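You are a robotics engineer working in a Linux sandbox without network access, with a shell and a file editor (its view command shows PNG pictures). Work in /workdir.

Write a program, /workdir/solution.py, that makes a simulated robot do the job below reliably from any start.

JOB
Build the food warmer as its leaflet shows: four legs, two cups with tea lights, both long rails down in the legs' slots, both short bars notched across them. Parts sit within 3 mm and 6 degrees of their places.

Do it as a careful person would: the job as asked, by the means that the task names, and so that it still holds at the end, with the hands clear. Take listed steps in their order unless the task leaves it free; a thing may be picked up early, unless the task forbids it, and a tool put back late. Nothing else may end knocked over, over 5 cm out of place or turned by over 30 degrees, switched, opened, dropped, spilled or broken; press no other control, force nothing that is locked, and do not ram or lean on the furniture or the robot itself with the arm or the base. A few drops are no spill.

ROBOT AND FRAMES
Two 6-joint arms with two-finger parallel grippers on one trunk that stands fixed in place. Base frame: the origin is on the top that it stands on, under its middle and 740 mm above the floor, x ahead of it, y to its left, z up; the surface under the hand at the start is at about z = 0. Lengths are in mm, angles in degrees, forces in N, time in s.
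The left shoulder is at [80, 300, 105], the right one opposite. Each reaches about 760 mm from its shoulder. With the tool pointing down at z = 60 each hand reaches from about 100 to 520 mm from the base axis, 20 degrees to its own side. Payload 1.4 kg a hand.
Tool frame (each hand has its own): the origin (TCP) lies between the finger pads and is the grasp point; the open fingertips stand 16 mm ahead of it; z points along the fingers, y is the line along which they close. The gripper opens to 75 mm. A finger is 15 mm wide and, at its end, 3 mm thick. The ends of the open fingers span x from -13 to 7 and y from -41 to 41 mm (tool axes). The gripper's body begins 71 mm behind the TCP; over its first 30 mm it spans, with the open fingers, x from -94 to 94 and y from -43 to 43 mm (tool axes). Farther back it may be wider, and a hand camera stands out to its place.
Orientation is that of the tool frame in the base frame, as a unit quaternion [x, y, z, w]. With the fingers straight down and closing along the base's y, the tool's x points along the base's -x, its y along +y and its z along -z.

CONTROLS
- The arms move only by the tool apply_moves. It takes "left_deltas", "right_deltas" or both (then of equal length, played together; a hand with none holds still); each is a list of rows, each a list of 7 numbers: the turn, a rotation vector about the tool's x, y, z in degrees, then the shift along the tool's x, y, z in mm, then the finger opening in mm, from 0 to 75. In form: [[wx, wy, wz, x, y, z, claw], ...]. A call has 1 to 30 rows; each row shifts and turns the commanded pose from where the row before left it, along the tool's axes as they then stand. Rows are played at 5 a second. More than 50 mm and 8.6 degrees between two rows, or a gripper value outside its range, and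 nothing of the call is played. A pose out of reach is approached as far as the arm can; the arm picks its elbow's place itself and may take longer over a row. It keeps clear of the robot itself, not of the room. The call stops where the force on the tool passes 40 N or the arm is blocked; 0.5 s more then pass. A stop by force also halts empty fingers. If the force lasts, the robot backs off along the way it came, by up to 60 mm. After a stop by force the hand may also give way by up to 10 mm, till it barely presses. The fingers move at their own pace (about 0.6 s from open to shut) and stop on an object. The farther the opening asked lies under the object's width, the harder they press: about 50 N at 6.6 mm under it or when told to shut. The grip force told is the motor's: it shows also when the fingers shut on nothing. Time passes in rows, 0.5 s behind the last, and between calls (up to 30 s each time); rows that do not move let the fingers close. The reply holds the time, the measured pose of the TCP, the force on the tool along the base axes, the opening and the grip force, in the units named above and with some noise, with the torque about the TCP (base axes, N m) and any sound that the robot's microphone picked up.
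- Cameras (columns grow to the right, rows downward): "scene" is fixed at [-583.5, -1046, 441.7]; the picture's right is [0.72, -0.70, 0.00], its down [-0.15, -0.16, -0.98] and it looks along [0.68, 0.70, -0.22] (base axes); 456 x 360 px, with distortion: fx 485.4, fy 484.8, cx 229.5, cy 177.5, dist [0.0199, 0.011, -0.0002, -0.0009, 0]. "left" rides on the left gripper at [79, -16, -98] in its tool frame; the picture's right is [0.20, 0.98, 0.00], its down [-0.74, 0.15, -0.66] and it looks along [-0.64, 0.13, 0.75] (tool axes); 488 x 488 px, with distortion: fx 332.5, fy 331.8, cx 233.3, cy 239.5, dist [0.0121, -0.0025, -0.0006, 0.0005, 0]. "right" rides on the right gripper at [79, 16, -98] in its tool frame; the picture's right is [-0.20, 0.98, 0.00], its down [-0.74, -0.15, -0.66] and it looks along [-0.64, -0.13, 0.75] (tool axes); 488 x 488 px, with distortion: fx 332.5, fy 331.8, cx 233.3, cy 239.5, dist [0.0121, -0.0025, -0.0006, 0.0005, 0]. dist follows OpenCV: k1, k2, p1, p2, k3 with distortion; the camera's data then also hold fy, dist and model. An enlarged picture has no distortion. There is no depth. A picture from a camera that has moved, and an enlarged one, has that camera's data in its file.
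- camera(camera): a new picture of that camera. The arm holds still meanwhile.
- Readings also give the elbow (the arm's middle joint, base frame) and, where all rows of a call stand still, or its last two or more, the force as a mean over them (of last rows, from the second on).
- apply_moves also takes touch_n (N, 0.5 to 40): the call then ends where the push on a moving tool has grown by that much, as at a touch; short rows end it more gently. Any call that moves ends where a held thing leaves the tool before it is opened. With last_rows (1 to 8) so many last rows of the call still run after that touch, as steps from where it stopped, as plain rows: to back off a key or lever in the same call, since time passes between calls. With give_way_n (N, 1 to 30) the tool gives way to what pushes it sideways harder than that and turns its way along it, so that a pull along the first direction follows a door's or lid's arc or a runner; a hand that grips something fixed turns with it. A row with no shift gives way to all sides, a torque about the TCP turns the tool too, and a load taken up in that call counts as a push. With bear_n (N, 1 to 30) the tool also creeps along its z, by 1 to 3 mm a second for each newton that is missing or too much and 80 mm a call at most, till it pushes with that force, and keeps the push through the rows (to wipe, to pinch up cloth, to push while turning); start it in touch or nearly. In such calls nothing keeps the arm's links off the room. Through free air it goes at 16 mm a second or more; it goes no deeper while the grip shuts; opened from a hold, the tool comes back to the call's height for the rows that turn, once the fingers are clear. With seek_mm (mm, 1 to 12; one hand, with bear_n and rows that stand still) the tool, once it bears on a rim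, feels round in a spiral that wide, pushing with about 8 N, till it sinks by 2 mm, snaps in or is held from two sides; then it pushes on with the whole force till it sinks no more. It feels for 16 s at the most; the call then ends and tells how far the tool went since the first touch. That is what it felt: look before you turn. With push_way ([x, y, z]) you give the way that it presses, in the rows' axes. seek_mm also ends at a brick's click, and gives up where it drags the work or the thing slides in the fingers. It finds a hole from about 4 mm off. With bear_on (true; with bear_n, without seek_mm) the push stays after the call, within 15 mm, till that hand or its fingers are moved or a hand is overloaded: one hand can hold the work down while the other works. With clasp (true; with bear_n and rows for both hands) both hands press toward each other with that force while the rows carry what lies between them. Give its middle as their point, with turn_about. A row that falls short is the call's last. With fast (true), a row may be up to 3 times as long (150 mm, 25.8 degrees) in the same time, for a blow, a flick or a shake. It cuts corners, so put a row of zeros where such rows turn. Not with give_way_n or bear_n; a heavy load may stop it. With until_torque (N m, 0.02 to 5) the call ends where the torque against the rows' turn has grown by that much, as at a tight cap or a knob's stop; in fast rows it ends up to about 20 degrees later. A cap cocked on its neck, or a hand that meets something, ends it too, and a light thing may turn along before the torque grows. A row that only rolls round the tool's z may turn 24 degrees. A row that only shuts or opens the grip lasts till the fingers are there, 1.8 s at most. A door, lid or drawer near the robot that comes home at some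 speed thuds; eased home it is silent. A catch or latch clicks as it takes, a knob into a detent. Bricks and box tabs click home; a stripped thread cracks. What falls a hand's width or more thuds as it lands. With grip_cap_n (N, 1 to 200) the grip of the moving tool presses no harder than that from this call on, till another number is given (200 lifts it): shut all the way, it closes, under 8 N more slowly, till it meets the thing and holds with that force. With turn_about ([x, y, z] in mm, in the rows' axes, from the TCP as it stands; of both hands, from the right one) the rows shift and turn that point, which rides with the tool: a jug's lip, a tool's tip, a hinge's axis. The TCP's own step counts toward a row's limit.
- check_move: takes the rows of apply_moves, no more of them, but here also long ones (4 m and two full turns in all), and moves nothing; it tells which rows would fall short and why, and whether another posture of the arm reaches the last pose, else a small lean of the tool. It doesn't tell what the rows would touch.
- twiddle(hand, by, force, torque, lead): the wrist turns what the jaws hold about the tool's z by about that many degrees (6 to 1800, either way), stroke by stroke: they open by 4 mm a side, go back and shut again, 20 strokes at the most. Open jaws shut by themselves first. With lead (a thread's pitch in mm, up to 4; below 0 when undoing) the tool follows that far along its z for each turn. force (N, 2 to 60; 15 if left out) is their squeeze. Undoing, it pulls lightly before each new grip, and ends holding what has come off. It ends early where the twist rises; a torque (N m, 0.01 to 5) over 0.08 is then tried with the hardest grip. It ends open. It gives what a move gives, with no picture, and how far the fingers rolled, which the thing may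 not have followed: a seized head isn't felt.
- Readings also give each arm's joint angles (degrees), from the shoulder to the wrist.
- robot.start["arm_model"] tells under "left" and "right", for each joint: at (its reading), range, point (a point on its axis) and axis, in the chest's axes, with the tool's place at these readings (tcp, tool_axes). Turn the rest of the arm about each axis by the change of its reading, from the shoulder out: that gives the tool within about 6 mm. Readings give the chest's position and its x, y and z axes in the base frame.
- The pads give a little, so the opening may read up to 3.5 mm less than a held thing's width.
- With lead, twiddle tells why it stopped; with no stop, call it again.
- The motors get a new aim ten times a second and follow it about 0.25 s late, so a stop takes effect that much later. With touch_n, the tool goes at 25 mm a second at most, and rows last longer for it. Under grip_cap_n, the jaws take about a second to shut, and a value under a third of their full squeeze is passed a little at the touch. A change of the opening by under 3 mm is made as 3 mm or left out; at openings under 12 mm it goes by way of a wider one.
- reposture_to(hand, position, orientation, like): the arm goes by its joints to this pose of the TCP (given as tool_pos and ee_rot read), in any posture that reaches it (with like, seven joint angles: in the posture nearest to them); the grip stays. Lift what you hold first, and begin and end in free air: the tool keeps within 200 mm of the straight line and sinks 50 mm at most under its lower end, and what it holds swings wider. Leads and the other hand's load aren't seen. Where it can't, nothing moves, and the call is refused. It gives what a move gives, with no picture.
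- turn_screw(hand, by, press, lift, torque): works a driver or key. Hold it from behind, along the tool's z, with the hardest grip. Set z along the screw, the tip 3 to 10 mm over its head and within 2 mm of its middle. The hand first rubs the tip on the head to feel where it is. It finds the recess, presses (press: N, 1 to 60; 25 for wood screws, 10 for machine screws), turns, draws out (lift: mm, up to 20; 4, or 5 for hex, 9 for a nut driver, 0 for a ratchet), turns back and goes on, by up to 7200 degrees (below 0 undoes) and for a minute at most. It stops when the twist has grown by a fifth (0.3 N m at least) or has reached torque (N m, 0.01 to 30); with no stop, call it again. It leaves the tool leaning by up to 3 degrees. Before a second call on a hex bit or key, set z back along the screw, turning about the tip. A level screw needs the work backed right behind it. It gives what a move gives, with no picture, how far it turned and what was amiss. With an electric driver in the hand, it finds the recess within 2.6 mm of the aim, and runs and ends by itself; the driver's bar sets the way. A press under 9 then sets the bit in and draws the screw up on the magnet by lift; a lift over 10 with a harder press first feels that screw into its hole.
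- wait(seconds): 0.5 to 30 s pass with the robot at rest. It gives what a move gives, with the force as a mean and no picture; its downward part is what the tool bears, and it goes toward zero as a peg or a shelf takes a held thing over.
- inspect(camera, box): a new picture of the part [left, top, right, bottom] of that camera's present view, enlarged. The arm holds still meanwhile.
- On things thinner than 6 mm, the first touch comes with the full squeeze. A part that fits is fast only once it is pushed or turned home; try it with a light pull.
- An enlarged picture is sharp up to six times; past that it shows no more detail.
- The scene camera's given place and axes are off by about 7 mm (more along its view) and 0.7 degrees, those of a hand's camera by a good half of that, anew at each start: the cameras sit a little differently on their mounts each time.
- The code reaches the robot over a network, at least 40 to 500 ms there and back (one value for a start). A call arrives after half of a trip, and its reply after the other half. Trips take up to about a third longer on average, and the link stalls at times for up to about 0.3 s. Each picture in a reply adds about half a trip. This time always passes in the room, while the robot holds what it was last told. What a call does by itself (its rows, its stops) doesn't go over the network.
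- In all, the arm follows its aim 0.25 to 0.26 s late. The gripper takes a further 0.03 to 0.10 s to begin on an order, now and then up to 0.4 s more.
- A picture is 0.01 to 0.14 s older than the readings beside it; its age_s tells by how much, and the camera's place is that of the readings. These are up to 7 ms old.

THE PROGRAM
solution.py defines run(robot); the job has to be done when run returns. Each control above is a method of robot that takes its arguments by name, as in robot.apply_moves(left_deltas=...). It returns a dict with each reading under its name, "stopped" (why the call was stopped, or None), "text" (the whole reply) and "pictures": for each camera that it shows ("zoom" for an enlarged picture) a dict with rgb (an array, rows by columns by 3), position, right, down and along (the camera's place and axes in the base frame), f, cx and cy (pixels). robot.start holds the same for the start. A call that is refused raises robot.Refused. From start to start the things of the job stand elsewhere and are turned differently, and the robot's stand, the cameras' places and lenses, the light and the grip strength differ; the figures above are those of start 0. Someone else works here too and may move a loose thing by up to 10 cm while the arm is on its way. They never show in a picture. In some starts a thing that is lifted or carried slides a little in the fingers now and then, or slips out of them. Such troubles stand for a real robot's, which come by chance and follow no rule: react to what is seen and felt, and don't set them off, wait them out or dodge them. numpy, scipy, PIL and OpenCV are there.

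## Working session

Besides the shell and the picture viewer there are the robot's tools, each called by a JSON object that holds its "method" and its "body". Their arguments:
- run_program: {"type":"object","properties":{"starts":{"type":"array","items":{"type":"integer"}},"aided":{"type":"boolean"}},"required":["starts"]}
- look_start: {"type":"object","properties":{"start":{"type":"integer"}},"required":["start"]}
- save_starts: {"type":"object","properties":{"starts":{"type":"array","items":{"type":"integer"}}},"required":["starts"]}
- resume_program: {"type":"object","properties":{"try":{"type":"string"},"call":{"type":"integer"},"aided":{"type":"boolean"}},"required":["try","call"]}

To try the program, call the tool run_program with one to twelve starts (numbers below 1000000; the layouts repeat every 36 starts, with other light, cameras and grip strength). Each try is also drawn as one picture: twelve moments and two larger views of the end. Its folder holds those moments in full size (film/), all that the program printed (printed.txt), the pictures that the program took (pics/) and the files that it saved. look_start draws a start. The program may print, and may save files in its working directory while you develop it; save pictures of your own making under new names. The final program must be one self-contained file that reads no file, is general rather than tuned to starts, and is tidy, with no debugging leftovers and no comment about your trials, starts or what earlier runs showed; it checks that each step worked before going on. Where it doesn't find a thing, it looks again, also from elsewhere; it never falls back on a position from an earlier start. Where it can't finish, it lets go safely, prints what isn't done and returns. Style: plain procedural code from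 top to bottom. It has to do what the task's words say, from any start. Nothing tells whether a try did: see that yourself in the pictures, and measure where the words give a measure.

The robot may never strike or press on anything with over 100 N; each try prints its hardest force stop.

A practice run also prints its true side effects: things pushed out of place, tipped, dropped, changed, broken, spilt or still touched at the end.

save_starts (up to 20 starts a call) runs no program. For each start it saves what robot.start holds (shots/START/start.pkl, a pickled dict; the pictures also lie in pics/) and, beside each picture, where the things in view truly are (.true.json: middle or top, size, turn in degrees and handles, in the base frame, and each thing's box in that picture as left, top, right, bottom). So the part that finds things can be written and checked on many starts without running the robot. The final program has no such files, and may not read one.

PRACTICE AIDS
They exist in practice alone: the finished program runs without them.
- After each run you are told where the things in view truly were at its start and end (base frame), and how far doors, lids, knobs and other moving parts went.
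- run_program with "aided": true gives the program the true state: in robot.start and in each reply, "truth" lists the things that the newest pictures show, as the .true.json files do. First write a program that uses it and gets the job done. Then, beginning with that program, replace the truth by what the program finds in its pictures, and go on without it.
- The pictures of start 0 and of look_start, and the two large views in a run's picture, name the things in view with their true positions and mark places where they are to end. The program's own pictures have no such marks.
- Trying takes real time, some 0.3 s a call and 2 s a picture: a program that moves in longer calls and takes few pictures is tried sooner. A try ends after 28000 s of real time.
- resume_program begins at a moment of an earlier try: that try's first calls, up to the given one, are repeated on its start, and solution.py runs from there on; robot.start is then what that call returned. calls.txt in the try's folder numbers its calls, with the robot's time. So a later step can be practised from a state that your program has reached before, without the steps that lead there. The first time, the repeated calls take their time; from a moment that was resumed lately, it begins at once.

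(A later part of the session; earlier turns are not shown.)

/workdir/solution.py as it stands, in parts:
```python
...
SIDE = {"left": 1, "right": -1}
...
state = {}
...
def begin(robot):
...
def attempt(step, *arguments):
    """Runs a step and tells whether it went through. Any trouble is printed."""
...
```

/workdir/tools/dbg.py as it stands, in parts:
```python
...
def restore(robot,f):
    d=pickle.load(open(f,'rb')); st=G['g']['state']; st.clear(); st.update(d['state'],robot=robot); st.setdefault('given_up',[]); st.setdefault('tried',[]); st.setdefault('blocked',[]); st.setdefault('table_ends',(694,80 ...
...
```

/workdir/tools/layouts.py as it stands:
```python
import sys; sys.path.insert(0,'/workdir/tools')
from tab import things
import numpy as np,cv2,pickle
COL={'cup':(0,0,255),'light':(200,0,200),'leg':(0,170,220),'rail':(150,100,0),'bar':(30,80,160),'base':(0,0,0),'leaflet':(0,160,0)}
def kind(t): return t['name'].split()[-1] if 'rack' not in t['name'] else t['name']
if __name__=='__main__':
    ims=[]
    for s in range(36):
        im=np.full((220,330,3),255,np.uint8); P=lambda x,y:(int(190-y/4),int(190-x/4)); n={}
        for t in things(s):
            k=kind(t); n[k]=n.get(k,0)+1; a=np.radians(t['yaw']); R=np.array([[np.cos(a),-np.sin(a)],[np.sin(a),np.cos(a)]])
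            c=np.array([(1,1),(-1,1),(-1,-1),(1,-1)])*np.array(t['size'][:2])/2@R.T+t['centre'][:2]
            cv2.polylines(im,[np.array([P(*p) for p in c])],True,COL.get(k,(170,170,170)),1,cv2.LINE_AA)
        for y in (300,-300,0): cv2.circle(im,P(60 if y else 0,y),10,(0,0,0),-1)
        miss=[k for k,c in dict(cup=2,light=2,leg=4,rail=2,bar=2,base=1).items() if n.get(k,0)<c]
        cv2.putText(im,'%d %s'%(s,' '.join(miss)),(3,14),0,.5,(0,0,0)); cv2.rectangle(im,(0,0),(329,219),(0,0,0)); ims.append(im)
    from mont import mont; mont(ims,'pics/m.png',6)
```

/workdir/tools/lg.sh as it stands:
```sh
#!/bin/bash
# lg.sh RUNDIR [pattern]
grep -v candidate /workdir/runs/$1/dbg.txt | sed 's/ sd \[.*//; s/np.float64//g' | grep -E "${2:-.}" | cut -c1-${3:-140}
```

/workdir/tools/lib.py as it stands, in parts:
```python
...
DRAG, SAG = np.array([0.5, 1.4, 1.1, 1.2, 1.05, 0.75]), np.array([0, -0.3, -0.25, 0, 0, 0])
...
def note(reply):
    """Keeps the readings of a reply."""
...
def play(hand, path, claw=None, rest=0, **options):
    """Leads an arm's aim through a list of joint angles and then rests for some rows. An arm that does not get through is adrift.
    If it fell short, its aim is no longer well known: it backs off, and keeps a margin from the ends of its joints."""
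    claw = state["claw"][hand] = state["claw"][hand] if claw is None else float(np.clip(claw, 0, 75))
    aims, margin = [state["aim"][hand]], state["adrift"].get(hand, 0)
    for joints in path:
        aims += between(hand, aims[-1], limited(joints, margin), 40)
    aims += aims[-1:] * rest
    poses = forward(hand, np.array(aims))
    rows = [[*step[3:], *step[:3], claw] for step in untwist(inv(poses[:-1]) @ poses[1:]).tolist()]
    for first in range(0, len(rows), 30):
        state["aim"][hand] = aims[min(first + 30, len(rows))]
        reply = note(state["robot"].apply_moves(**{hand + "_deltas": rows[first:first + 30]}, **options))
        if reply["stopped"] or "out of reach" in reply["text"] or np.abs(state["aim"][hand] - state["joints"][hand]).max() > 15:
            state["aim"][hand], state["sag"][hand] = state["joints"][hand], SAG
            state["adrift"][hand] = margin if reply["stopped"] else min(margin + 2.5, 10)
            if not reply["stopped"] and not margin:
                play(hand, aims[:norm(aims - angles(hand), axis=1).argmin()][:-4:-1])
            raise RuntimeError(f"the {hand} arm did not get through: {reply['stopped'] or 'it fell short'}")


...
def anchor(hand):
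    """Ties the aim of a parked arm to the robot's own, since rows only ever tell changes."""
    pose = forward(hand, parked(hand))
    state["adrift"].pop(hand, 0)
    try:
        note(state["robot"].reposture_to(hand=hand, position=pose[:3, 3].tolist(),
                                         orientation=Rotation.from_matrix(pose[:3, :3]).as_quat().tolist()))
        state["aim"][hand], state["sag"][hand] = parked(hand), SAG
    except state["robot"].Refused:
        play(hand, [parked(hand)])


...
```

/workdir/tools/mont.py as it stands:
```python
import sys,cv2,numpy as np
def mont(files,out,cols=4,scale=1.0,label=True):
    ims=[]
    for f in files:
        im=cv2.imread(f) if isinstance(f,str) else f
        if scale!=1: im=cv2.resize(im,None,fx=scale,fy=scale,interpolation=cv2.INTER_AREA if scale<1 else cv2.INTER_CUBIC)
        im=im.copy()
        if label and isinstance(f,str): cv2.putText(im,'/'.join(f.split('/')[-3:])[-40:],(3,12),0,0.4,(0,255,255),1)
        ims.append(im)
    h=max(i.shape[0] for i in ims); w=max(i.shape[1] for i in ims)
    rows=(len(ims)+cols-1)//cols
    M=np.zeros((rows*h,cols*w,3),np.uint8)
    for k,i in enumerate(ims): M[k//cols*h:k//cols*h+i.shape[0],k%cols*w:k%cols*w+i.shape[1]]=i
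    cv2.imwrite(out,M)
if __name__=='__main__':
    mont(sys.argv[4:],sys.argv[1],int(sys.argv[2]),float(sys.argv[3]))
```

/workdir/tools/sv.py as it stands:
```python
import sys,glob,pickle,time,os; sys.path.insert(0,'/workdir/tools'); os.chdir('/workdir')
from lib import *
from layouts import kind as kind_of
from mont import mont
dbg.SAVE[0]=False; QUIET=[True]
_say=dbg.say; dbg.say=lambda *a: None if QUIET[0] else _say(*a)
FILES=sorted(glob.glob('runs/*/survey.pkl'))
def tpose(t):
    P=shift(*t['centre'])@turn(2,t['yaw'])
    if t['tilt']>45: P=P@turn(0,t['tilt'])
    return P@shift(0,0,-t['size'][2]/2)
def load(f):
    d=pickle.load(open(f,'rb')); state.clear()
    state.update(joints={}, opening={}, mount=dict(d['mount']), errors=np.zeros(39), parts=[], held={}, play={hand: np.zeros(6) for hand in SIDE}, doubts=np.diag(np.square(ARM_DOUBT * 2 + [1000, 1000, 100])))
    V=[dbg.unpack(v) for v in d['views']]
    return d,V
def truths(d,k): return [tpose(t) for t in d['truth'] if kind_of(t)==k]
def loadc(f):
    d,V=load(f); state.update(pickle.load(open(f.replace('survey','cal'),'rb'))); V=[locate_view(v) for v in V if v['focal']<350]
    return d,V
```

```bash
cd /workdir && awk '{print $1,$2,$4}' runs/041_start208/calls.txt | sed 's/apply_moves/m/;s/reposture_to/REP/;s/camera/c/;s/inspect/i/' | awk '{printf "%s", ($3=="REP"? "\n["$1" "$2"s]":$3)}' | tail -32; echo; ls runs/041_start208/pics | tail -5; tools/lg.sh 042_start208 "jobs bar|detours|clearing|travel right" 150 | tail -16
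```

```text
mm
[3 7.3s]mm
[6 14.4s]mcmcmcmcmcmcmcmcmcmcmcmmcmcmcmcmcmcmcmcmcmcmcmmcmcmcmcmcmcmm
[67 118.7s]mcmmcmcmcmcmcm
[82 154.7s]mcimmcimmmmmmmcimmmmcimcimmmmcimcimmcimmmmmmmcimmmcimcimmmmcimcimmcimmmmmmmcimmmcimmmmcimmmmcimcimmcimmmmmcimmmcimmmcimmmmcimmmcimmcimmmmmcimmmmmmmmmmcimmmmcimmmmmmcimmmmcimcimmcimmmmmmmcimmmcimmmmmmmmcimmmmcimmmmcimcimmcimmmmmmcimmmmmmcimmmcimmcimmmmcimmmmcimcimmcimmmmmmmcimmmmmmmcimmcimmmmcimmcimmmmcimmmmcimm
[395 681.0s]mmmcimmcimmmmmmmcimmmmmmmcimmmmmcimmmmcimmmmmmmmmmmcimmmmmmmmmmmmmmmmmcimmmmmmmcimmmmmcimmmmmmmmmmmmm
[497 864.2s]mmcimmcimmmmmmcimmmmmcimmmcimmmmmcim
[534 941.4s]mmmcimmcimmmmmmmcimmmcimmmcimmcimmmmmcimmmmmcimmcimmcimmmmmmcimmmcimcimmmmmcimmmmmcimm
[621 1131.7s]mmmcimmcimmmmmmmmmcimmmcimmcimmmmmmmmm
[660 1215.1s]mmmcimcimmmmmcimmmcimmmmcimmmmmmmcimm
[698 1293.1s]
741_zoom.png
749_right.json
749_right.png
750_zoom.json
750_zoom.png
[391  978s] travel right gap 30 7 1 2 [ 40.57  42.63 -57.56  81.95  16.57 -48.04]
[424 1098s] travel right gap 30 5 1 4 [ 45.88  39.72 -50.92  72.96  -9.88  27.35]
[429 1115s] travel right gap 30 4 1 11 [ -7.54  10.69  17.59  51.67  28.96 -85.15]
[444 1159s] travel right gap 30 9 1 3 [ 51.43  14.56 -13.09  57.93  17.48 -35.73]
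[471 1239s] travel right gap 30 0 1 0 [ 61.94  25.49 -30.66  75.25 -19.7   44.38]
[474 1247s] jobs bar [('right', 10, (4.7)), ('right', 11, (5.8))]
[474 1247s] travel right gap 30 0 1 5 [ -14.45  -11.39   29.84   74.45   27.5  -113.16]
[487 1290s] travel right gap 30 6 1 0 [ 59.03  38.71 -52.01  77.56 -22.98  56.22]
[519 1419s] travel right gap 30 4 1 4 [ 55.77  37.82 -48.88  73.15   4.27 -45.2 ]
[524 1428s] jobs bar []
[524 1428s] detours bar [('left', (27.9))]
[524 1429s] travel right gap 30 0 1 0 [-60. -12. -18.  76.  36. 108.]
[545 1490s] travel right gap 11.22 0 3 0 [ 64.42 -35.94  49.53  -8.44   4.49 -31.46]
[565 1601s] travel right gap 30 0 1 0 [ 62.66   7.47  -0.59  49.85 -41.96  52.99]
[585 1664s] travel right gap 30 1 1 1 [ 41.2   29.32 -34.39  75.7   20.63 -52.49]
[590 1680s] travel right gap 30 0 1 0 [-60. -12. -18.  76.  36. 108.]
```

```bash
cd /workdir && awk '{printf "%s:%s(%.1f) ", $1, substr($4,1,1), $2-p; p=$2} NR%12==0{print ""}' runs/041_start208/calls.txt | sed -n '36,42p;54,56p'; python - <<'E'
import sys; sys.path.insert(0,'/workdir/tools')
from sv import *
import json
fs=sorted(glob.glob('runs/041_start208/pics/*_right.json'))
d=json.load(open(fs[-1])); print(d.keys())
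d0=json.load(open('runs/041_start208/pics/000_right.json'))
E
```

```text
421:c(0.1) 422:i(0.1) 423:a(6.5) 424:a(1.4) 425:a(1.3) 426:a(1.4) 427:a(1.3) 428:c(0.1) 429:i(0.1) 430:a(6.9) 431:a(1.4) 432:a(1.3) 
433:a(1.4) 434:c(0.0) 435:i(0.1) 436:a(6.4) 437:a(1.4) 438:a(1.7) 439:a(1.8) 440:a(1.7) 441:a(1.8) 442:a(2.0) 443:a(1.7) 444:a(1.8) 
445:a(1.7) 446:a(1.8) 447:c(0.1) 448:i(0.0) 449:a(6.6) 450:a(1.3) 451:a(1.4) 452:a(1.3) 453:a(1.4) 454:a(1.3) 455:a(1.4) 456:a(1.4) 
457:a(1.3) 458:a(1.4) 459:a(1.3) 460:a(1.4) 461:a(1.4) 462:a(1.3) 463:a(1.4) 464:a(1.3) 465:a(1.5) 466:c(0.0) 467:i(0.1) 468:a(6.2) 
469:a(1.4) 470:a(1.3) 471:a(1.4) 472:a(1.3) 473:a(1.4) 474:a(1.4) 475:c(0.0) 476:i(0.1) 477:a(6.4) 478:a(1.8) 479:a(1.7) 480:a(1.8) 
481:a(1.8) 482:c(0.0) 483:i(0.1) 484:a(5.9) 485:a(1.3) 486:a(2.2) 487:a(1.7) 488:a(1.0) 489:a(0.8) 490:a(1.6) 491:a(1.2) 492:a(1.4) 
493:a(1.8) 494:a(1.8) 495:a(4.2) 496:a(2.0) 497:r(0.8) 498:a(6.6) 499:a(1.4) 500:c(0.0) 501:i(2.6) 502:a(2.7) 503:a(2.5) 504:c(0.1) 
637:a(5.0) 638:a(2.9) 639:a(2.2) 640:c(0.0) 641:i(0.1) 642:a(9.4) 643:a(1.4) 644:a(2.9) 645:c(0.1) 646:i(2.1) 647:a(2.8) 648:a(1.5) 
649:c(0.1) 650:i(1.7) 651:a(2.3) 652:a(1.7) 653:a(1.4) 654:a(1.9) 655:a(1.0) 656:a(1.6) 657:a(3.3) 658:a(6.6) 659:a(1.7) 660:r(0.8) 
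661:a(1.4) 662:a(4.2) 663:a(1.3) 664:c(0.0) 665:i(0.1) 666:a(5.3) 667:c(0.0) 668:i(0.1) 669:a(6.3) 670:a(1.5) 671:a(1.4) 672:a(1.3) 
dict_keys(['position', 'right', 'down', 'along', 'f', 'cx', 'cy', 'fy', 'dist', 'model', 'age_s'])
```

```bash
cd /workdir && cat > exp/short.py <<'E'

def run(robot):
    print("START", robot.start["text"])
    class R:
        start = dict(robot.start, pictures={h: robot.camera(camera=h)["pictures"][h] for h in SIDE})
        Refused = robot.Refused
        reposture_to = staticmethod(robot.reposture_to)
        @staticmethod
        def apply_moves(**kw):
            r = robot.apply_moves(**kw)
            rows = kw["right_deltas"]
            print("ROWS", len(rows), np.round(rows[:3], 1).tolist(), "aim", state["aim"]["right"].round(1))
            print("   ", r["text"].split("time:")[0][:600].replace("\n", " "), r["right_joint angles"])
            return r
    begin(R)
    state["claw"]["right"] = state["opening"]["right"]
    state["adrift"]["right"] = 2.5
    for _ in range(12):
        if attempt(park, "right"):
            break
E
python tools/build.py exp/short.py; tail -30 solution.py | head -12; cat tools/build.py
```

```text
    left_over = [kind for place, (kind, _) in enumerate(PLACES) if all(part["place"] != place for part in on_warmer())]
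    print("Not in place: " + ", ".join(left_over) if left_over else "The food warmer is built.")

import sys; sys.path.insert(0,'/workdir/tools')
import dbg; dbg.attach(globals())

def run(robot):
    print("START", robot.start["text"])
    class R:
        start = dict(robot.start, pictures={h: robot.camera(camera=h)["pictures"][h] for h in SIDE})
        Refused = robot.Refused
        reposture_to = staticmethod(robot.reposture_to)
import sys,glob,re
final='final' in sys.argv
src=''.join(open(f).read() for f in sorted(glob.glob('/workdir/src/[a-z]_*.py')))
if final:
    src=''.join(l for l in src.splitlines(True) if '#DBG' not in l)
    open('/workdir/solution.py','w').write(src)
else:
    lib=src+"\nimport sys; sys.path.insert(0,'/workdir/tools')\nimport dbg; dbg.attach(globals())\n"
    open('/workdir/tools/lib.py','w').write(lib)
    exp=open(sys.argv[1]).read() if len(sys.argv)>1 else ''
    open('/workdir/solution.py','w').write(lib+exp+"""
_run=run
def run(robot):
    try: _run(dbg.Wrap(robot))
    finally: dbg.save()
""")
```

{"method": "resume_program", "body": {"try": "041_start208", "call": 487}}

```text
start 208: the program ran to its end; ended at 857 s after 6 calls; force stops 1, the hardest at 40 N; side effects: none; picture: runs/043_start208/film.png
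truly, at the start (base frame, mm): cast iron warmer base middle [368.0, 42.0, 18.0], turned -91.0 degrees; slotted brass leg middle [448.0, 293.0, 52.0], turned -93.0 degrees; slotted brass leg middle [512.0, 289.0, 52.0], turned -3.0 degrees; slotted brass leg middle [445.0, 229.0, 52.0], turned -3.0 degrees; slotted brass leg middle [508.0, 225.0, 52.0], turned -93.0 degrees; long steel rail middle [357.0, -256.0, 20.0], turned -86.0 degrees; short copper bar middle [277.0, -261.0, 20.0], turned -86.0 degrees; tea light middle [119.0, 24.0, 12.0], turned 150.0 degrees; long steel rail middle [416.0, -275.0, 20.0], turned -104.0 degrees; short copper bar middle [131.0, -272.0, 12.0], turned 92.0 degrees; red candle cup middle [521.0, 89.0, 10.0], turned 62.0 degrees; tea light middle [207.0, -91.0, 12.0], turned -7.0 degrees; leg rack middle [478.0, 259.0, 14.0], turned -93.0 degrees; bar rack middle [337.0, -257.0, 9.0], turned -86.0 degrees; warmer leaflet middle [583.0, -315.0, 133.0], turned -90.0 degrees; white nozzle middle [311.0, -486.0, 28.0], turned -90.0 degrees
truly, at the end (base frame, mm): cast iron warmer base middle [368.0, 42.0, 18.0], turned -91.0 degrees; slotted brass leg middle [309.0, -47.0, 57.0], turned -91.0 degrees; slotted brass leg middle [314.0, 133.0, 57.0], turned -91.0 degrees; slotted brass leg middle [425.0, 131.0, 57.0], turned -91.0 degrees; slotted brass leg middle [421.0, -49.0, 57.0], turned -91.0 degrees; long steel rail middle [424.0, 41.0, 94.0], turned -91.0 degrees; short copper bar middle [277.0, -261.0, 20.0], turned -86.0 degrees; red candle cup middle [367.0, 1.0, 23.0], turned -63.0 degrees; tea light middle [368.0, 1.0, 30.0], turned 29.0 degrees; long steel rail middle [416.0, -275.0, 20.0], turned -104.0 degrees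; short copper bar middle [131.0, -272.0, 12.0], turned 92.0 degrees; red candle cup middle [368.0, 83.0, 23.0], turned 62.0 degrees; tea light middle [369.0, 83.0, 30.0], turned 66.0 degrees; square post middle [435.0, -545.0, 104.0], turned -90.0 degrees; square post middle [435.0, -645.0, 104.0], turned -90.0 degrees; round plunger rod middle [435.0, -595.0, 72.0], turned -90.0 degrees
truly, parts that move: third window handle turns from 0 (shut) to 90 (open) degrees: 0 at the start, 0 to 0 on the way, 0 at the end
START time: 847.6
left_tool_pos: [316.6, 480.2, 415.5]
left_ee_rot: [0.864, -0.209, 0.408, -0.209]
left_wrist_force: [-0.5, -0.4, -0.3]
left_mean force: [-0.11, 0.0, -0.34]
left_ft_torque: [0.03, 0.01, -0.02]
left_opening: 74.8
left_gripper_force: 0.0
left_joint angles: [-59.9, -12.0, 0.0, 71.9, 76.0, 53.9, 107.9]
left_elbow: [42.1, 269.9, 362.9]
right_tool_pos: [480.9, 69.0, 210.7]
right_ee_rot: [0.687, -0.632, -0.112, -0.342]
right_wrist_force: [-11.9, -7.7, -10.9]
right_mean force: [-7.71, -4.18, -6.89]
right_ft_torque: [0.68, -0.85, -0.09]
right_opening: 74.5
right_gripper_force: 0.1
right_joint angles: [39.5, 47.3, 0.0, 24.7, 68.8, 72.9, -49.1]
right_elbow: [225.1, -164.1, 284.0]
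right joints allow a turn about the tool's z of: [0.0, -60.0]
chest position: [-0.0, -0.1, 105.1]
chest axes: [[1.0, 0.0, 0.0], [0.0, 1.0, 0.0], [0.0, 0.0, 1.0]]
ROWS 30 [[-0.1, -0.7, 0.8, -2.2, 2.4, -14.1, 74.5], [1.7, 0.4, 7.6, 18.4, -12.4, -19.0, 74.5], [1.7, 0.3, 7.6, 16.4, -13.5, -18.9, 74.5]] aim [-57.3 -11.2 -18.6  77.   36.5 103.6]
     [38.9, 50.3, 0.0, 27.2, 71.0, 72.8, -48.9]
the right arm did not get through: stopped in row 2 (right hand): the force on the tool passed its limit at 40 N (the readings are from after the stop); the commanded pose is now the measured one
ROWS 30 [[-0.1, -0.8, 0.8, -2.7, 2.0, -14.5, 74.5], [1.7, -0.1, 7.8, 17.5, -12.2, -19.9, 74.5], [1.7, -0.2, 7.8, 15.5, -13.3, -19.8, 74.5]] aim [-57.4 -11.1 -18.6  77.1  36.5 103.6]
     [-60.6, -12.8, 0.0, 77.6, 74.8, 49.4, 100.7]
ROWS 3 [[-2.1, -1.1, 7.0, -10.0, 4.7, -12.0, 74.5], [-0.0, 0.0, -0.0, 0.0, -0.0, -0.0, 74.5], [-0.0, 0.0, -0.0, 0.0, -0.0, -0.0, 74.5]] aim [-60.7 -13.1 -17.1  77.3  37.2 108.8]
     [-64.0, -14.1, 0.0, 78.5, 75.0, 48.5, 106.9]
```

```bash
cd /workdir && tools/lg.sh 042_start208 "CK" | sed -n '/placed 8/,$p' | head -4; cat exp/res.py; cat > exp/short.py <<'E'

def run(robot):
    print("START", robot.start["text"][:900], robot.start["stopped"])
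    print(robot.start["right_joint angles"])
    class R:
        Refused = robot.Refused
        reposture_to = staticmethod(robot.reposture_to)
        @staticmethod
        def apply_moves(**kw):
            r = robot.apply_moves(**kw)
            rows = kw["right_deltas"]
            print("ROWS", len(rows), np.round(rows[:2], 1).tolist(), "aim", state["aim"]["right"].round(1))
            print("   ", [l for l in r["text"].splitlines() if "reach" in l or "stop" in l], r["right_joint angles"], r["right_tool_pos"], r["right_wrist_force"])
            return r
    dbg.restore(R, "/workdir/runs/042_start208/ck/0429.pkl")
    note(robot.start)
    state["aim"]["right"], state["sag"]["right"] = state["joints"]["right"], SAG
    state["adrift"]["right"] = 2.5
    for _ in range(12):
        if attempt(park, "right"):
            break
E
python tools/build.py exp/short.py; ls runs/042_start208/ck | tr '\n' ' '
```

```text
[376  938s] CK 376 placed 8 held []
[391  978s] CK 391 placed 8 held [('right', 'rail')]
[429 1115s] CHECK rail 0.50 [ 1.04  0.83 -0.16  0.53  0.01 -0.21] free 0.51 [ 0.94  1.29 -0.66  0.44  0.25  0.03]
[429 1115s] CK 429 placed 9 held []


def run(robot):
    import glob, os
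    best = []
    for f in glob.glob("/workdir/runs/*/ck/*.pkl"):
        n = int(os.path.basename(f)[:4]); d = os.path.dirname(os.path.dirname(f))
        if os.path.exists(d + "/calls.txt"):
            t = [float(l.split()[1]) for l in open(d + "/calls.txt") if l.split()[0] == str(n)]
            if t: best.append((round(abs(t[0] - robot.start["time"]), 1), -os.path.getmtime(f), f))
    print(min(best))
    dbg.restore(robot, min(best)[2])
    work()
0082.pkl 0093.pkl 0113.pkl 0128.pkl 0147.pkl 0159.pkl 0178.pkl 0190.pkl 0210.pkl 0223.pkl 0256.pkl 0269.pkl 0294.pkl 0306.pkl 0342.pkl 0353.pkl 0376.pkl 0391.pkl 0429.pkl 0444.pkl 0474.pkl 0487.pkl 0524.pkl 0540.pkl 0565.pkl 
```

```bash
cd /workdir && ls && wc -l src/*.py solution.py && diff -q /tmp/final_041.py runs/041_start200/solution.py; cat exp/short.py; diff -rq src src_041
```

```text
exp
pics
runs
shots
solution.py
src
src_021
src_022
src_024
src_026
src_027
src_028
src_030
src_034
src_037
src_041
start0
tools
   173 src/a_geometry.py
   108 src/b_models.py
   193 src/c_fit.py
   134 src/d_arm.py
    77 src/e_room.py
   246 src/f_find.py
   277 src/g_plan.py
   172 src/h_move.py
   246 src/i_look.py
   384 src/j_work.py
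  2039 solution.py
  4049 total

def run(robot):
    print("START", robot.start["text"][:900], robot.start["stopped"])
    print(robot.start["right_joint angles"])
    class R:
        Refused = robot.Refused
        reposture_to = staticmethod(robot.reposture_to)
        @staticmethod
        def apply_moves(**kw):
            r = robot.apply_moves(**kw)
            rows = kw["right_deltas"]
            print("ROWS", len(rows), np.round(rows[:2], 1).tolist(), "aim", state["aim"]["right"].round(1))
            print("   ", [l for l in r["text"].splitlines() if "reach" in l or "stop" in l], r["right_joint angles"], r["right_tool_pos"], r["right_wrist_force"])
            return r
    dbg.restore(R, "/workdir/runs/042_start208/ck/0429.pkl")
    note(robot.start)
    state["aim"]["right"], state["sag"]["right"] = state["joints"]["right"], SAG
    state["adrift"]["right"] = 2.5
    for _ in range(12):
        if attempt(park, "right"):
            break
```

```bash
cd /workdir && cat src/h_move.py
```

```text
# ---------------------------------------------------------------- moving

JOINT_SETS = np.array(list(itertools.product((0, 1), repeat=6)))[1:]
SCATTER = np.array([0.12, 0.2, 0.28, 0.2, 0.13, 0.15])


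def between(hand, start, end, stride):
    """Joint angles from start to end, in rows of at most that length."""
    poses = forward(hand, np.linspace(start, end, 11))
    steps = untwist(inv(poses[:-1]) @ poses[1:])
    count = max(norm(steps[:, :3], axis=1).max() / stride, norm(steps[:, 3:], axis=1).max() / 8, np.abs(end - start).max() / 80) * 10
    return list(np.linspace(start, end, int(count) + 2)[1:])


def play(hand, path, claw=None, rest=0, **options):
    """Leads an arm's aim through a list of joint angles and then rests for some rows. An arm that does not get through is adrift.
    If it fell short, its aim is no longer well known: it backs off, and keeps a margin from the ends of its joints."""
    claw = state["claw"][hand] = state["claw"][hand] if claw is None else float(np.clip(claw, 0, 75))
    aims, margin = [state["aim"][hand]], state["adrift"].get(hand, 0)
    for joints in path:
        aims += between(hand, aims[-1], limited(joints, margin), 40)
    aims += aims[-1:] * rest
    poses = forward(hand, np.array(aims))
    rows = [[*step[3:], *step[:3], claw] for step in untwist(inv(poses[:-1]) @ poses[1:]).tolist()]
    for first in range(0, len(rows), 30):
        state["aim"][hand] = aims[min(first + 30, len(rows))]
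        reply = note(state["robot"].apply_moves(**{hand + "_deltas": rows[first:first + 30]}, **options))
        if reply["stopped"] or "out of reach" in reply["text"] or np.abs(state["aim"][hand] - state["joints"][hand]).max() > 15:
            state["aim"][hand], state["sag"][hand] = state["joints"][hand], SAG
            state["adrift"][hand] = margin if reply["stopped"] else min(margin + 2.5, 10)
            if not reply["stopped"] and not margin:
                play(hand, aims[:norm(aims - angles(hand), axis=1).argmin()][:-4:-1])
            raise RuntimeError(f"the {hand} arm did not get through: {reply['stopped'] or 'it fell short'}")


def sag_and_drag(hand, joints):
    """For each row of joint angles: how far the aim has to lie off to bear the weight, and how much more to overcome friction."""
    reach = np.mean([norm(frame[:, :2, 3] - (60, 300 * SIDE[hand]), axis=1) for frame in links(hand, joints)[:3]], 0)
    strain = 1 + np.outer(reach / 350 - 0.73, np.eye(6)[1])
    load = LOAD_SAG[state["held"][hand]["kind"]] if hand in state["held"] else 0
    return (state["sag"][hand] + load) * strain, state["drag"][hand] * strain


def lead(hand, path, free=True, rest=2, **options):
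    """Takes the joints through these angles. The aim runs ahead of each moving joint by what its friction takes,
    and in free air that amount is learnt from where the joint comes to rest."""
    start, path = state["joints"][hand], np.r_[[angles(hand)], path]
    sag, drag = sag_and_drag(hand, path)
    moving, ways = np.ptp(path, axis=0) > 0.04, np.sign(np.diff(path, axis=0))
    resting = start + sag[0] + np.clip(state["aim"][hand] - start - sag[0], -0.6 * drag[0], 0.6 * drag[0])
    aims = np.r_[[start + sag[0] + 0.8 * ways[0] * drag[0]], path[1:] + sag[1:] + ways * (drag[1:] + BACKLASH)]
    play(hand, np.where(moving, aims, resting), rest=rest, **options)
    dbg.led(hand, path, moving, ways[-1], free)  #DBG
    if free:
        stuck = np.abs(state["joints"][hand] - start) < 0.3 * np.abs(path[-1] - path[0])
        miss = (state["aim"][hand] - state["joints"][hand] - sag[-1] - ways[-1] * (drag[-1] - 0.2 * stuck)) * moving
        state["sag"][hand] = np.clip(state["sag"][hand] + 0.3 * miss.clip(-1, 1), SAG - 2, SAG + 2)
        state["drag"][hand] = np.clip(state["drag"][hand] + 0.1 * miss * ways[-1], 0.6 * DRAG, 1.5 * DRAG)


def glide(hand, target, stride=10, **options):
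    """Moves the tool straight to a pose."""
    start = true_pose(hand)
    step = untwist(inv(start) @ target)
    path = readings_for(hand, start @ twist(np.linspace(0, 1, int(norm(step[:3]) / stride) + 2)[:, None] * step))
    lead(hand, path[1:], **options)


def slopes_of(hand, joints, carried):
    """How a frame that the tool carries moves in its own axes for one degree of each joint."""
    poses = true_pose(hand, joints + np.r_[np.zeros((1, 6)), 0.1 * np.eye(6)]) @ carried
    return untwist(inv(poses[0]) @ poses[1:]).T / 0.1


def settle(hand, goal, weights, tries=16):
    """Brings the joints so near to a goal that the weighted error is about one, unless something is in the way. Each joint
    that moves adds some scatter, so each step takes the set of joints that promises most, or all where none promises much."""
    square, sag = weights.T @ weights, state["sag"][hand]
    for tried in range(tries):
        error = weights @ (goal - angles(hand))
        if norm(error) < 1 + 0.5 * tried / tries:
            break
        steps = np.array([np.linalg.solve(square * np.outer(used, used) + 0.02 * np.eye(6), used * (error @ weights))
                          for used in JOINT_SETS])
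        costs = norm(error - steps @ weights.T, axis=1) ** 2 + (JOINT_SETS * SCATTER ** 2 + 0.02 * steps ** 2) @ np.diag(square)
        in_vain = costs.min() > max(0.75 * error @ error, 1.7) and tried < tries / 2
        lead(hand, [angles(hand) + steps[-1 if in_vain else costs.argmin()]])
        if np.abs(state["sag"][hand] - sag).max() > 1:
            state["sag"][hand] = sag
            dbg.say("BLOCKED", hand)  #DBG
            break
    dbg.say("settle", tried, weights @ (goal - angles(hand)))  #DBG


def load_balls(hand, opening):
    """Balls that fill a hand and what it holds."""
    balls = hand_balls(hand, opening)
    if hand in state["held"]:
        part = state["held"][hand]
        balls = np.r_[balls, part_balls(part["kind"], part["in_hand"])]
    return balls


def travel(hand, goal, claw=None):
    """Takes an arm up, across and down to these joint angles, by the lowest way that is well clear of everything."""
    balls, blocks = load_balls(hand, max(state["opening"][hand], claw or 0)), obstacles(hand)
    ladders, heights = [raised(hand, joints, np.arange(0, 300, 15)) for joints in (angles(hand), goal)], []
    for ladder in ladders:
        gaps, lows = clearance(hand, ladder, balls, blocks)
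        heights.append(lows.min(1)[np.minimum.accumulate(gaps) > min(gaps[0], 10) - 15])
    routes = []
    for fold, level in itertools.product((False, True), range(45, 260, 25)):
        up, down = (ladder[:np.argmax(height >= min(level, height.max())) + 1] for ladder, height in zip(ladders, heights))
        corners = [up[-1]] + [np.r_[end[-1][0], mirrored(hand, (0, *FOLDED))[1:]] for end in (up, down) if fold] + [down[-1]]
        gaps, lows = clearance(hand, np.concatenate([np.linspace(a, b, 16) for a, b in zip(corners, corners[1:])]), balls, blocks)
        routes.append((min(gaps.min(), lows.min(), 30), up[1:], corners[1:], down[-2::-1]))
        if routes[-1][0] == 30:
            break
    _, up, across, down = max(routes, key=lambda route: route[0])
    dbg.say("travel", hand, "gap", max(route[0] for route in routes), len(up), len(across), len(down), goal)  #DBG
    if len(up):
        lead(hand, up, free=False, rest=0)
    lead(hand, across, free=False, claw=claw)
    if len(down):
        lead(hand, down)


def parked(hand):
    return mirrored(hand, (60, *STRETCHED))


def park(hand):
    if hand in state["adrift"] or np.abs(angles(hand) - parked(hand)).max() > 5:
        travel(hand, parked(hand))
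        anchor(hand)


def anchor(hand):
    """Ties the aim of a parked arm to the robot's own, since rows only ever tell changes."""
    pose = forward(hand, parked(hand))
    state["adrift"].pop(hand, 0)
    try:
        note(state["robot"].reposture_to(hand=hand, position=pose[:3, 3].tolist(),
                                         orientation=Rotation.from_matrix(pose[:3, :3]).as_quat().tolist()))
        state["aim"][hand], state["sag"][hand] = parked(hand), SAG
    except state["robot"].Refused:
        play(hand, [parked(hand)])


def viewpoints(hand, target, near, far, count, floor=40, across=None):
    """Up to so many different postures from which a hand's camera sees a point from about so far:
    from above, or at a slant across a given direction."""
    tilt, lean, roll, reach = state["random"].uniform((-15, -45, -130, near), (60, 45, 130, far), (4000, 4)).T
    swing = np.degrees(np.arctan2(target[1] - 300 * SIDE[hand], target[0] - 60))
    turns = turn(2, swing) @ turn(1, -tilt) @ turn(0, lean) @ turn(2, roll) @ TOOL_DOWN
    sights = at(turns @ state["mount"][hand], reach[:, None, None] * unit(np.array([0, -0.35, 1])))[:, 0]
    joints = readings_for(hand, shift(*(target - sights).T) @ turns)
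    rays = unit(sights - (turns @ state["mount"][hand])[:, :3, 3])
    slant = np.degrees(np.arccos(-rays[:, 2]))
    costs = (reach - near) / 100 + ((slant / 45) ** 2 if across is None else (slant / 15 - 3) ** 2 + 12 * (rays @ across) ** 2)
    good = (joint_room(joints) > 5) & (slant < 60)
    good &= np.cumsum(good) < 600
    if good.any():
        gaps, lows = clearance(hand, joints[good], load_balls(hand, 75), obstacles(hand))
        good[good] = (gaps > 35) & (lows.min(1) > floor)
    joints, costs, chosen = joints[good], costs[good], []
    while len(chosen) < min(count, len(joints)):
        apart = np.min([norm(joints - other, axis=1) for other in chosen] + [np.full(len(joints), 120)], axis=0)
        chosen.append(joints[np.argmax(apart / 30 - costs)])
    return chosen
```

{"method": "resume_program", "body": {"try": "041_start208", "call": 488}}

```text
start 208: the program ran to its end; ended at 862 s after 8 calls; force stops 0; side effects: none; picture: runs/044_start208/film.png
truly, at the start (base frame, mm): cast iron warmer base middle [368.0, 42.0, 18.0], turned -91.0 degrees; slotted brass leg middle [448.0, 293.0, 52.0], turned -93.0 degrees; slotted brass leg middle [512.0, 289.0, 52.0], turned -3.0 degrees; slotted brass leg middle [445.0, 229.0, 52.0], turned -3.0 degrees; slotted brass leg middle [508.0, 225.0, 52.0], turned -93.0 degrees; long steel rail middle [357.0, -256.0, 20.0], turned -86.0 degrees; short copper bar middle [277.0, -261.0, 20.0], turned -86.0 degrees; tea light middle [119.0, 24.0, 12.0], turned 150.0 degrees; long steel rail middle [416.0, -275.0, 20.0], turned -104.0 degrees; short copper bar middle [131.0, -272.0, 12.0], turned 92.0 degrees; red candle cup middle [521.0, 89.0, 10.0], turned 62.0 degrees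; tea light middle [207.0, -91.0, 12.0], turned -7.0 degrees; leg rack middle [478.0, 259.0, 14.0], turned -93.0 degrees; bar rack middle [337.0, -257.0, 9.0], turned -86.0 degrees; warmer leaflet middle [583.0, -315.0, 133.0], turned -90.0 degrees; white nozzle middle [311.0, -486.0, 28.0], turned -90.0 degrees
truly, at the end (base frame, mm): cast iron warmer base middle [368.0, 42.0, 18.0], turned -91.0 degrees; slotted brass leg middle [309.0, -47.0, 57.0], turned -91.0 degrees; slotted brass leg middle [314.0, 133.0, 57.0], turned -91.0 degrees; slotted brass leg middle [425.0, 131.0, 57.0], turned -91.0 degrees; slotted brass leg middle [422.0, -49.0, 57.0], turned -91.0 degrees; long steel rail middle [423.0, 41.0, 94.0], turned -91.0 degrees; short copper bar middle [277.0, -261.0, 20.0], turned -86.0 degrees; red candle cup middle [367.0, 1.0, 23.0], turned -63.0 degrees; tea light middle [368.0, 1.0, 30.0], turned 29.0 degrees; long steel rail middle [416.0, -275.0, 20.0], turned -104.0 degrees; short copper bar middle [131.0, -272.0, 12.0], turned 92.0 degrees; red candle cup middle [368.0, 83.0, 23.0], turned 62.0 degrees; tea light middle [369.0, 83.0, 30.0], turned 66.0 degrees; square post middle [435.0, -545.0, 104.0], turned -90.0 degrees; square post middle [435.0, -645.0, 104.0], turned -90.0 degrees; round plunger rod middle [435.0, -595.0, 72.0], turned -90.0 degrees
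.0 degrees)'] [39.6, 43.5, 0.0, 36.0, 77.5, 72.2, -49.6] [433.2, 33.7, 165.5] [5.1, 4.7, 1.5]
the right arm did not get through: it fell short
ROWS 6 [[-0.7, 0.6, 0.3, 2.4, 1.0, 3.8, 75.0], [0.6, -0.5, -0.3, -5.3, -0.9, -10.8, 75.0]] aim [ 39.6  36.7 -56.9  76.   17.8 -49.6]
    ['right hand out of reach, approached as far as the arm can: row 3 (row 3: joint 4 at its end (1 is at the shoulder); short by 24.0 mm and 2.0 degrees)'] [39.6, 43.2, 0.0, 37.8, 77.5, 72.2, -49.6] [429.7, 30.8, 158.8] [-0.2, 1.3, -2.5]
the right arm did not get through: it fell short
ROWS 30 [[1.3, -2.1, 0.2, -6.3, -1.8, -12.2, 75.0], [1.7, -0.6, 7.6, 15.8, -10.1, -17.5, 75.0]] aim [-54.2  -9.6 -19.3  74.7  36.   98.7]
    ['right hand out of reach, approached as far as the arm can: row 3 (row 3: joint 4 at its end (1 is at the shoulder); short by 18.0 mm and 5.0 degrees)'] [34.2, 39.5, 0.0, 37.0, 77.7, 71.0, -44.1] [450.4, -4.8, 193.3] [4.1, 3.3, 0.4]
the right arm did not get through: it fell short
ROWS 30 [[1.0, -2.1, 0.2, -6.5, -1.1, -11.6, 75.0], [1.7, -0.6, 7.7, 14.2, -11.2, -17.3, 75.0]] aim [-60.6 -13.1 -17.1  74.6  37.2 107.5]
    ['right hand out of reach, approached as far as the arm can: row 4 (row 4: joint 4 at its end (1 is at the shoulder); short by 13.0 mm and 4.0 degrees)'] [25.5, 35.3, 0.0, 37.1, 78.2, 69.9, -31.3] [470.8, -64.4, 225.3] [3.4, 2.9, -0.5]
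the right arm did not get through: it fell short
ROWS 29 [[0.5, -2.2, 0.2, -6.4, 0.6, -10.7, 75.0], [1.7, -0.8, 7.7, 10.0, -13.4, -16.9, 75.0]] aim [-60.6 -13.1 -17.1  74.6  37.2 107.5]
    ['right hand out of reach, approached as far as the arm can: row 6 (row 6: joint 4 at its end (1 is at the shoulder); short by 23.0 mm and 8.0 degrees)'] [11.5, 27.3, 0.0, 41.4, 80.1, 68.3, -10.6] [470.9, -161.1, 264.4] [5.6, 0.9, 2.8]
the right arm did not get through: it fell short
ROWS 25 [[-0.0, -3.5, -0.4, -10.8, 1.4, -8.3, 75.0], [1.4, -1.3, 7.6, 2.8, -13.7, -15.4, 75.0]] aim [-60.6 -13.1 -17.1  74.6  37.2 107.5]
    ['right hand out of reach, approached as far as the arm can: row 7 (row 7: joint 4 at its end (1 is at the shoulder); short by 11.0 mm and 4.0 degrees)'] [-7.2, 19.1, 0.0, 43.1, 82.2, 65.5, 17.4] [455.9, -268.2, 318.2] [5.2, -0.7, 4.2]
the right arm did not get through: it fell short
ROWS 19 [[-2.1, -4.6, -1.4, -15.4, 7.9, -6.1, 75.0], [0.9, -1.8, 7.7, -5.0, -11.3, -14.3, 75.0]] aim [-60.6 -13.1 -17.1  74.6  37.2 107.5]
    [] [-63.0, -8.9, 0.0, 62.6, 88.8, 55.2, 101.9] [295.2, -473.9, 417.0] [0.9, -2.3, 3.9]
```

```bash
cd /workdir && sed -n 478,505p runs/041_start208/calls.txt | cut -c1-260; grep -n "def limited" -A16 src/a_geometry.py; grep -n "def joint_room" -A12 src/*.py; grep -n "def raised" -A25 src/e_room.py
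```

```text
478 831.1 s apply_moves
479 832.8 s apply_moves
480 834.6 s apply_moves
481 836.4 s apply_moves
482 836.4 s camera
483 836.5 s inspect
484 842.4 s apply_moves
485 843.7 s apply_moves
486 845.9 s apply_moves
487 847.6 s apply_moves
488 848.6 s apply_moves
489 849.4 s apply_moves
490 851.0 s apply_moves
491 852.2 s apply_moves
492 853.6 s apply_moves
493 855.4 s apply_moves
494 857.2 s apply_moves
495 861.4 s apply_moves
496 863.4 s apply_moves
497 864.2 s reposture_to
498 870.8 s apply_moves
499 872.2 s apply_moves
500 872.2 s camera
501 874.8 s inspect
502 877.5 s apply_moves
503 880.0 s apply_moves
504 880.1 s camera
505 882.1 s inspect
170:def limited(joints, margin=0):
171-    """Joint angles brought within their limits. An arm that would stretch too far draws its wrist straight back."""
172-    excess = (LOWEST[2] + margin - joints[..., 2:3]).clip(0)
173-    return (joints + excess * (0, -0.49, 1, -0.51, 0, 0)).clip(LOWEST + margin, HIGHEST - margin)
src/a_geometry.py:165:def joint_room(joints):
src/a_geometry.py-166-    """How many degrees the nearest joint limit is away. The elbow's limit lies short of the stretch."""
src/a_geometry.py-167-    return np.minimum(joints - LOWEST, HIGHEST - joints).min(-1)
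src/a_geometry.py-168-
src/a_geometry.py-169-
src/a_geometry.py-170-def limited(joints, margin=0):
src/a_geometry.py-171-    """Joint angles brought within their limits. An arm that would stretch too far draws its wrist straight back."""
src/a_geometry.py-172-    excess = (LOWEST[2] + margin - joints[..., 2:3]).clip(0)
src/a_geometry.py-173-    return (joints + excess * (0, -0.49, 1, -0.51, 0, 0)).clip(LOWEST + margin, HIGHEST - margin)
70:def raised(hand, joints, heights):
71-    """The joint angles with the tool higher by each of these heights, leaning outward where the wrist needs it."""
72-    poses = shift(0, 0, np.asarray(heights, float)) @ forward(hand, joints)
73-    for _ in range(5):
74-        angles = inverse(hand, poses)
75-        lean = 0.45 * np.maximum(angles[:, 3] - max(HIGHEST[3] - 3, joints[3]), 0)
76-        poses[:, :3, :3] = (turn(2, angles[:, 0]) @ turn(1, -lean) @ turn(2, -angles[:, 0]) @ poses)[:, :3, :3]
77-    return limited(inverse(hand, poses))
```

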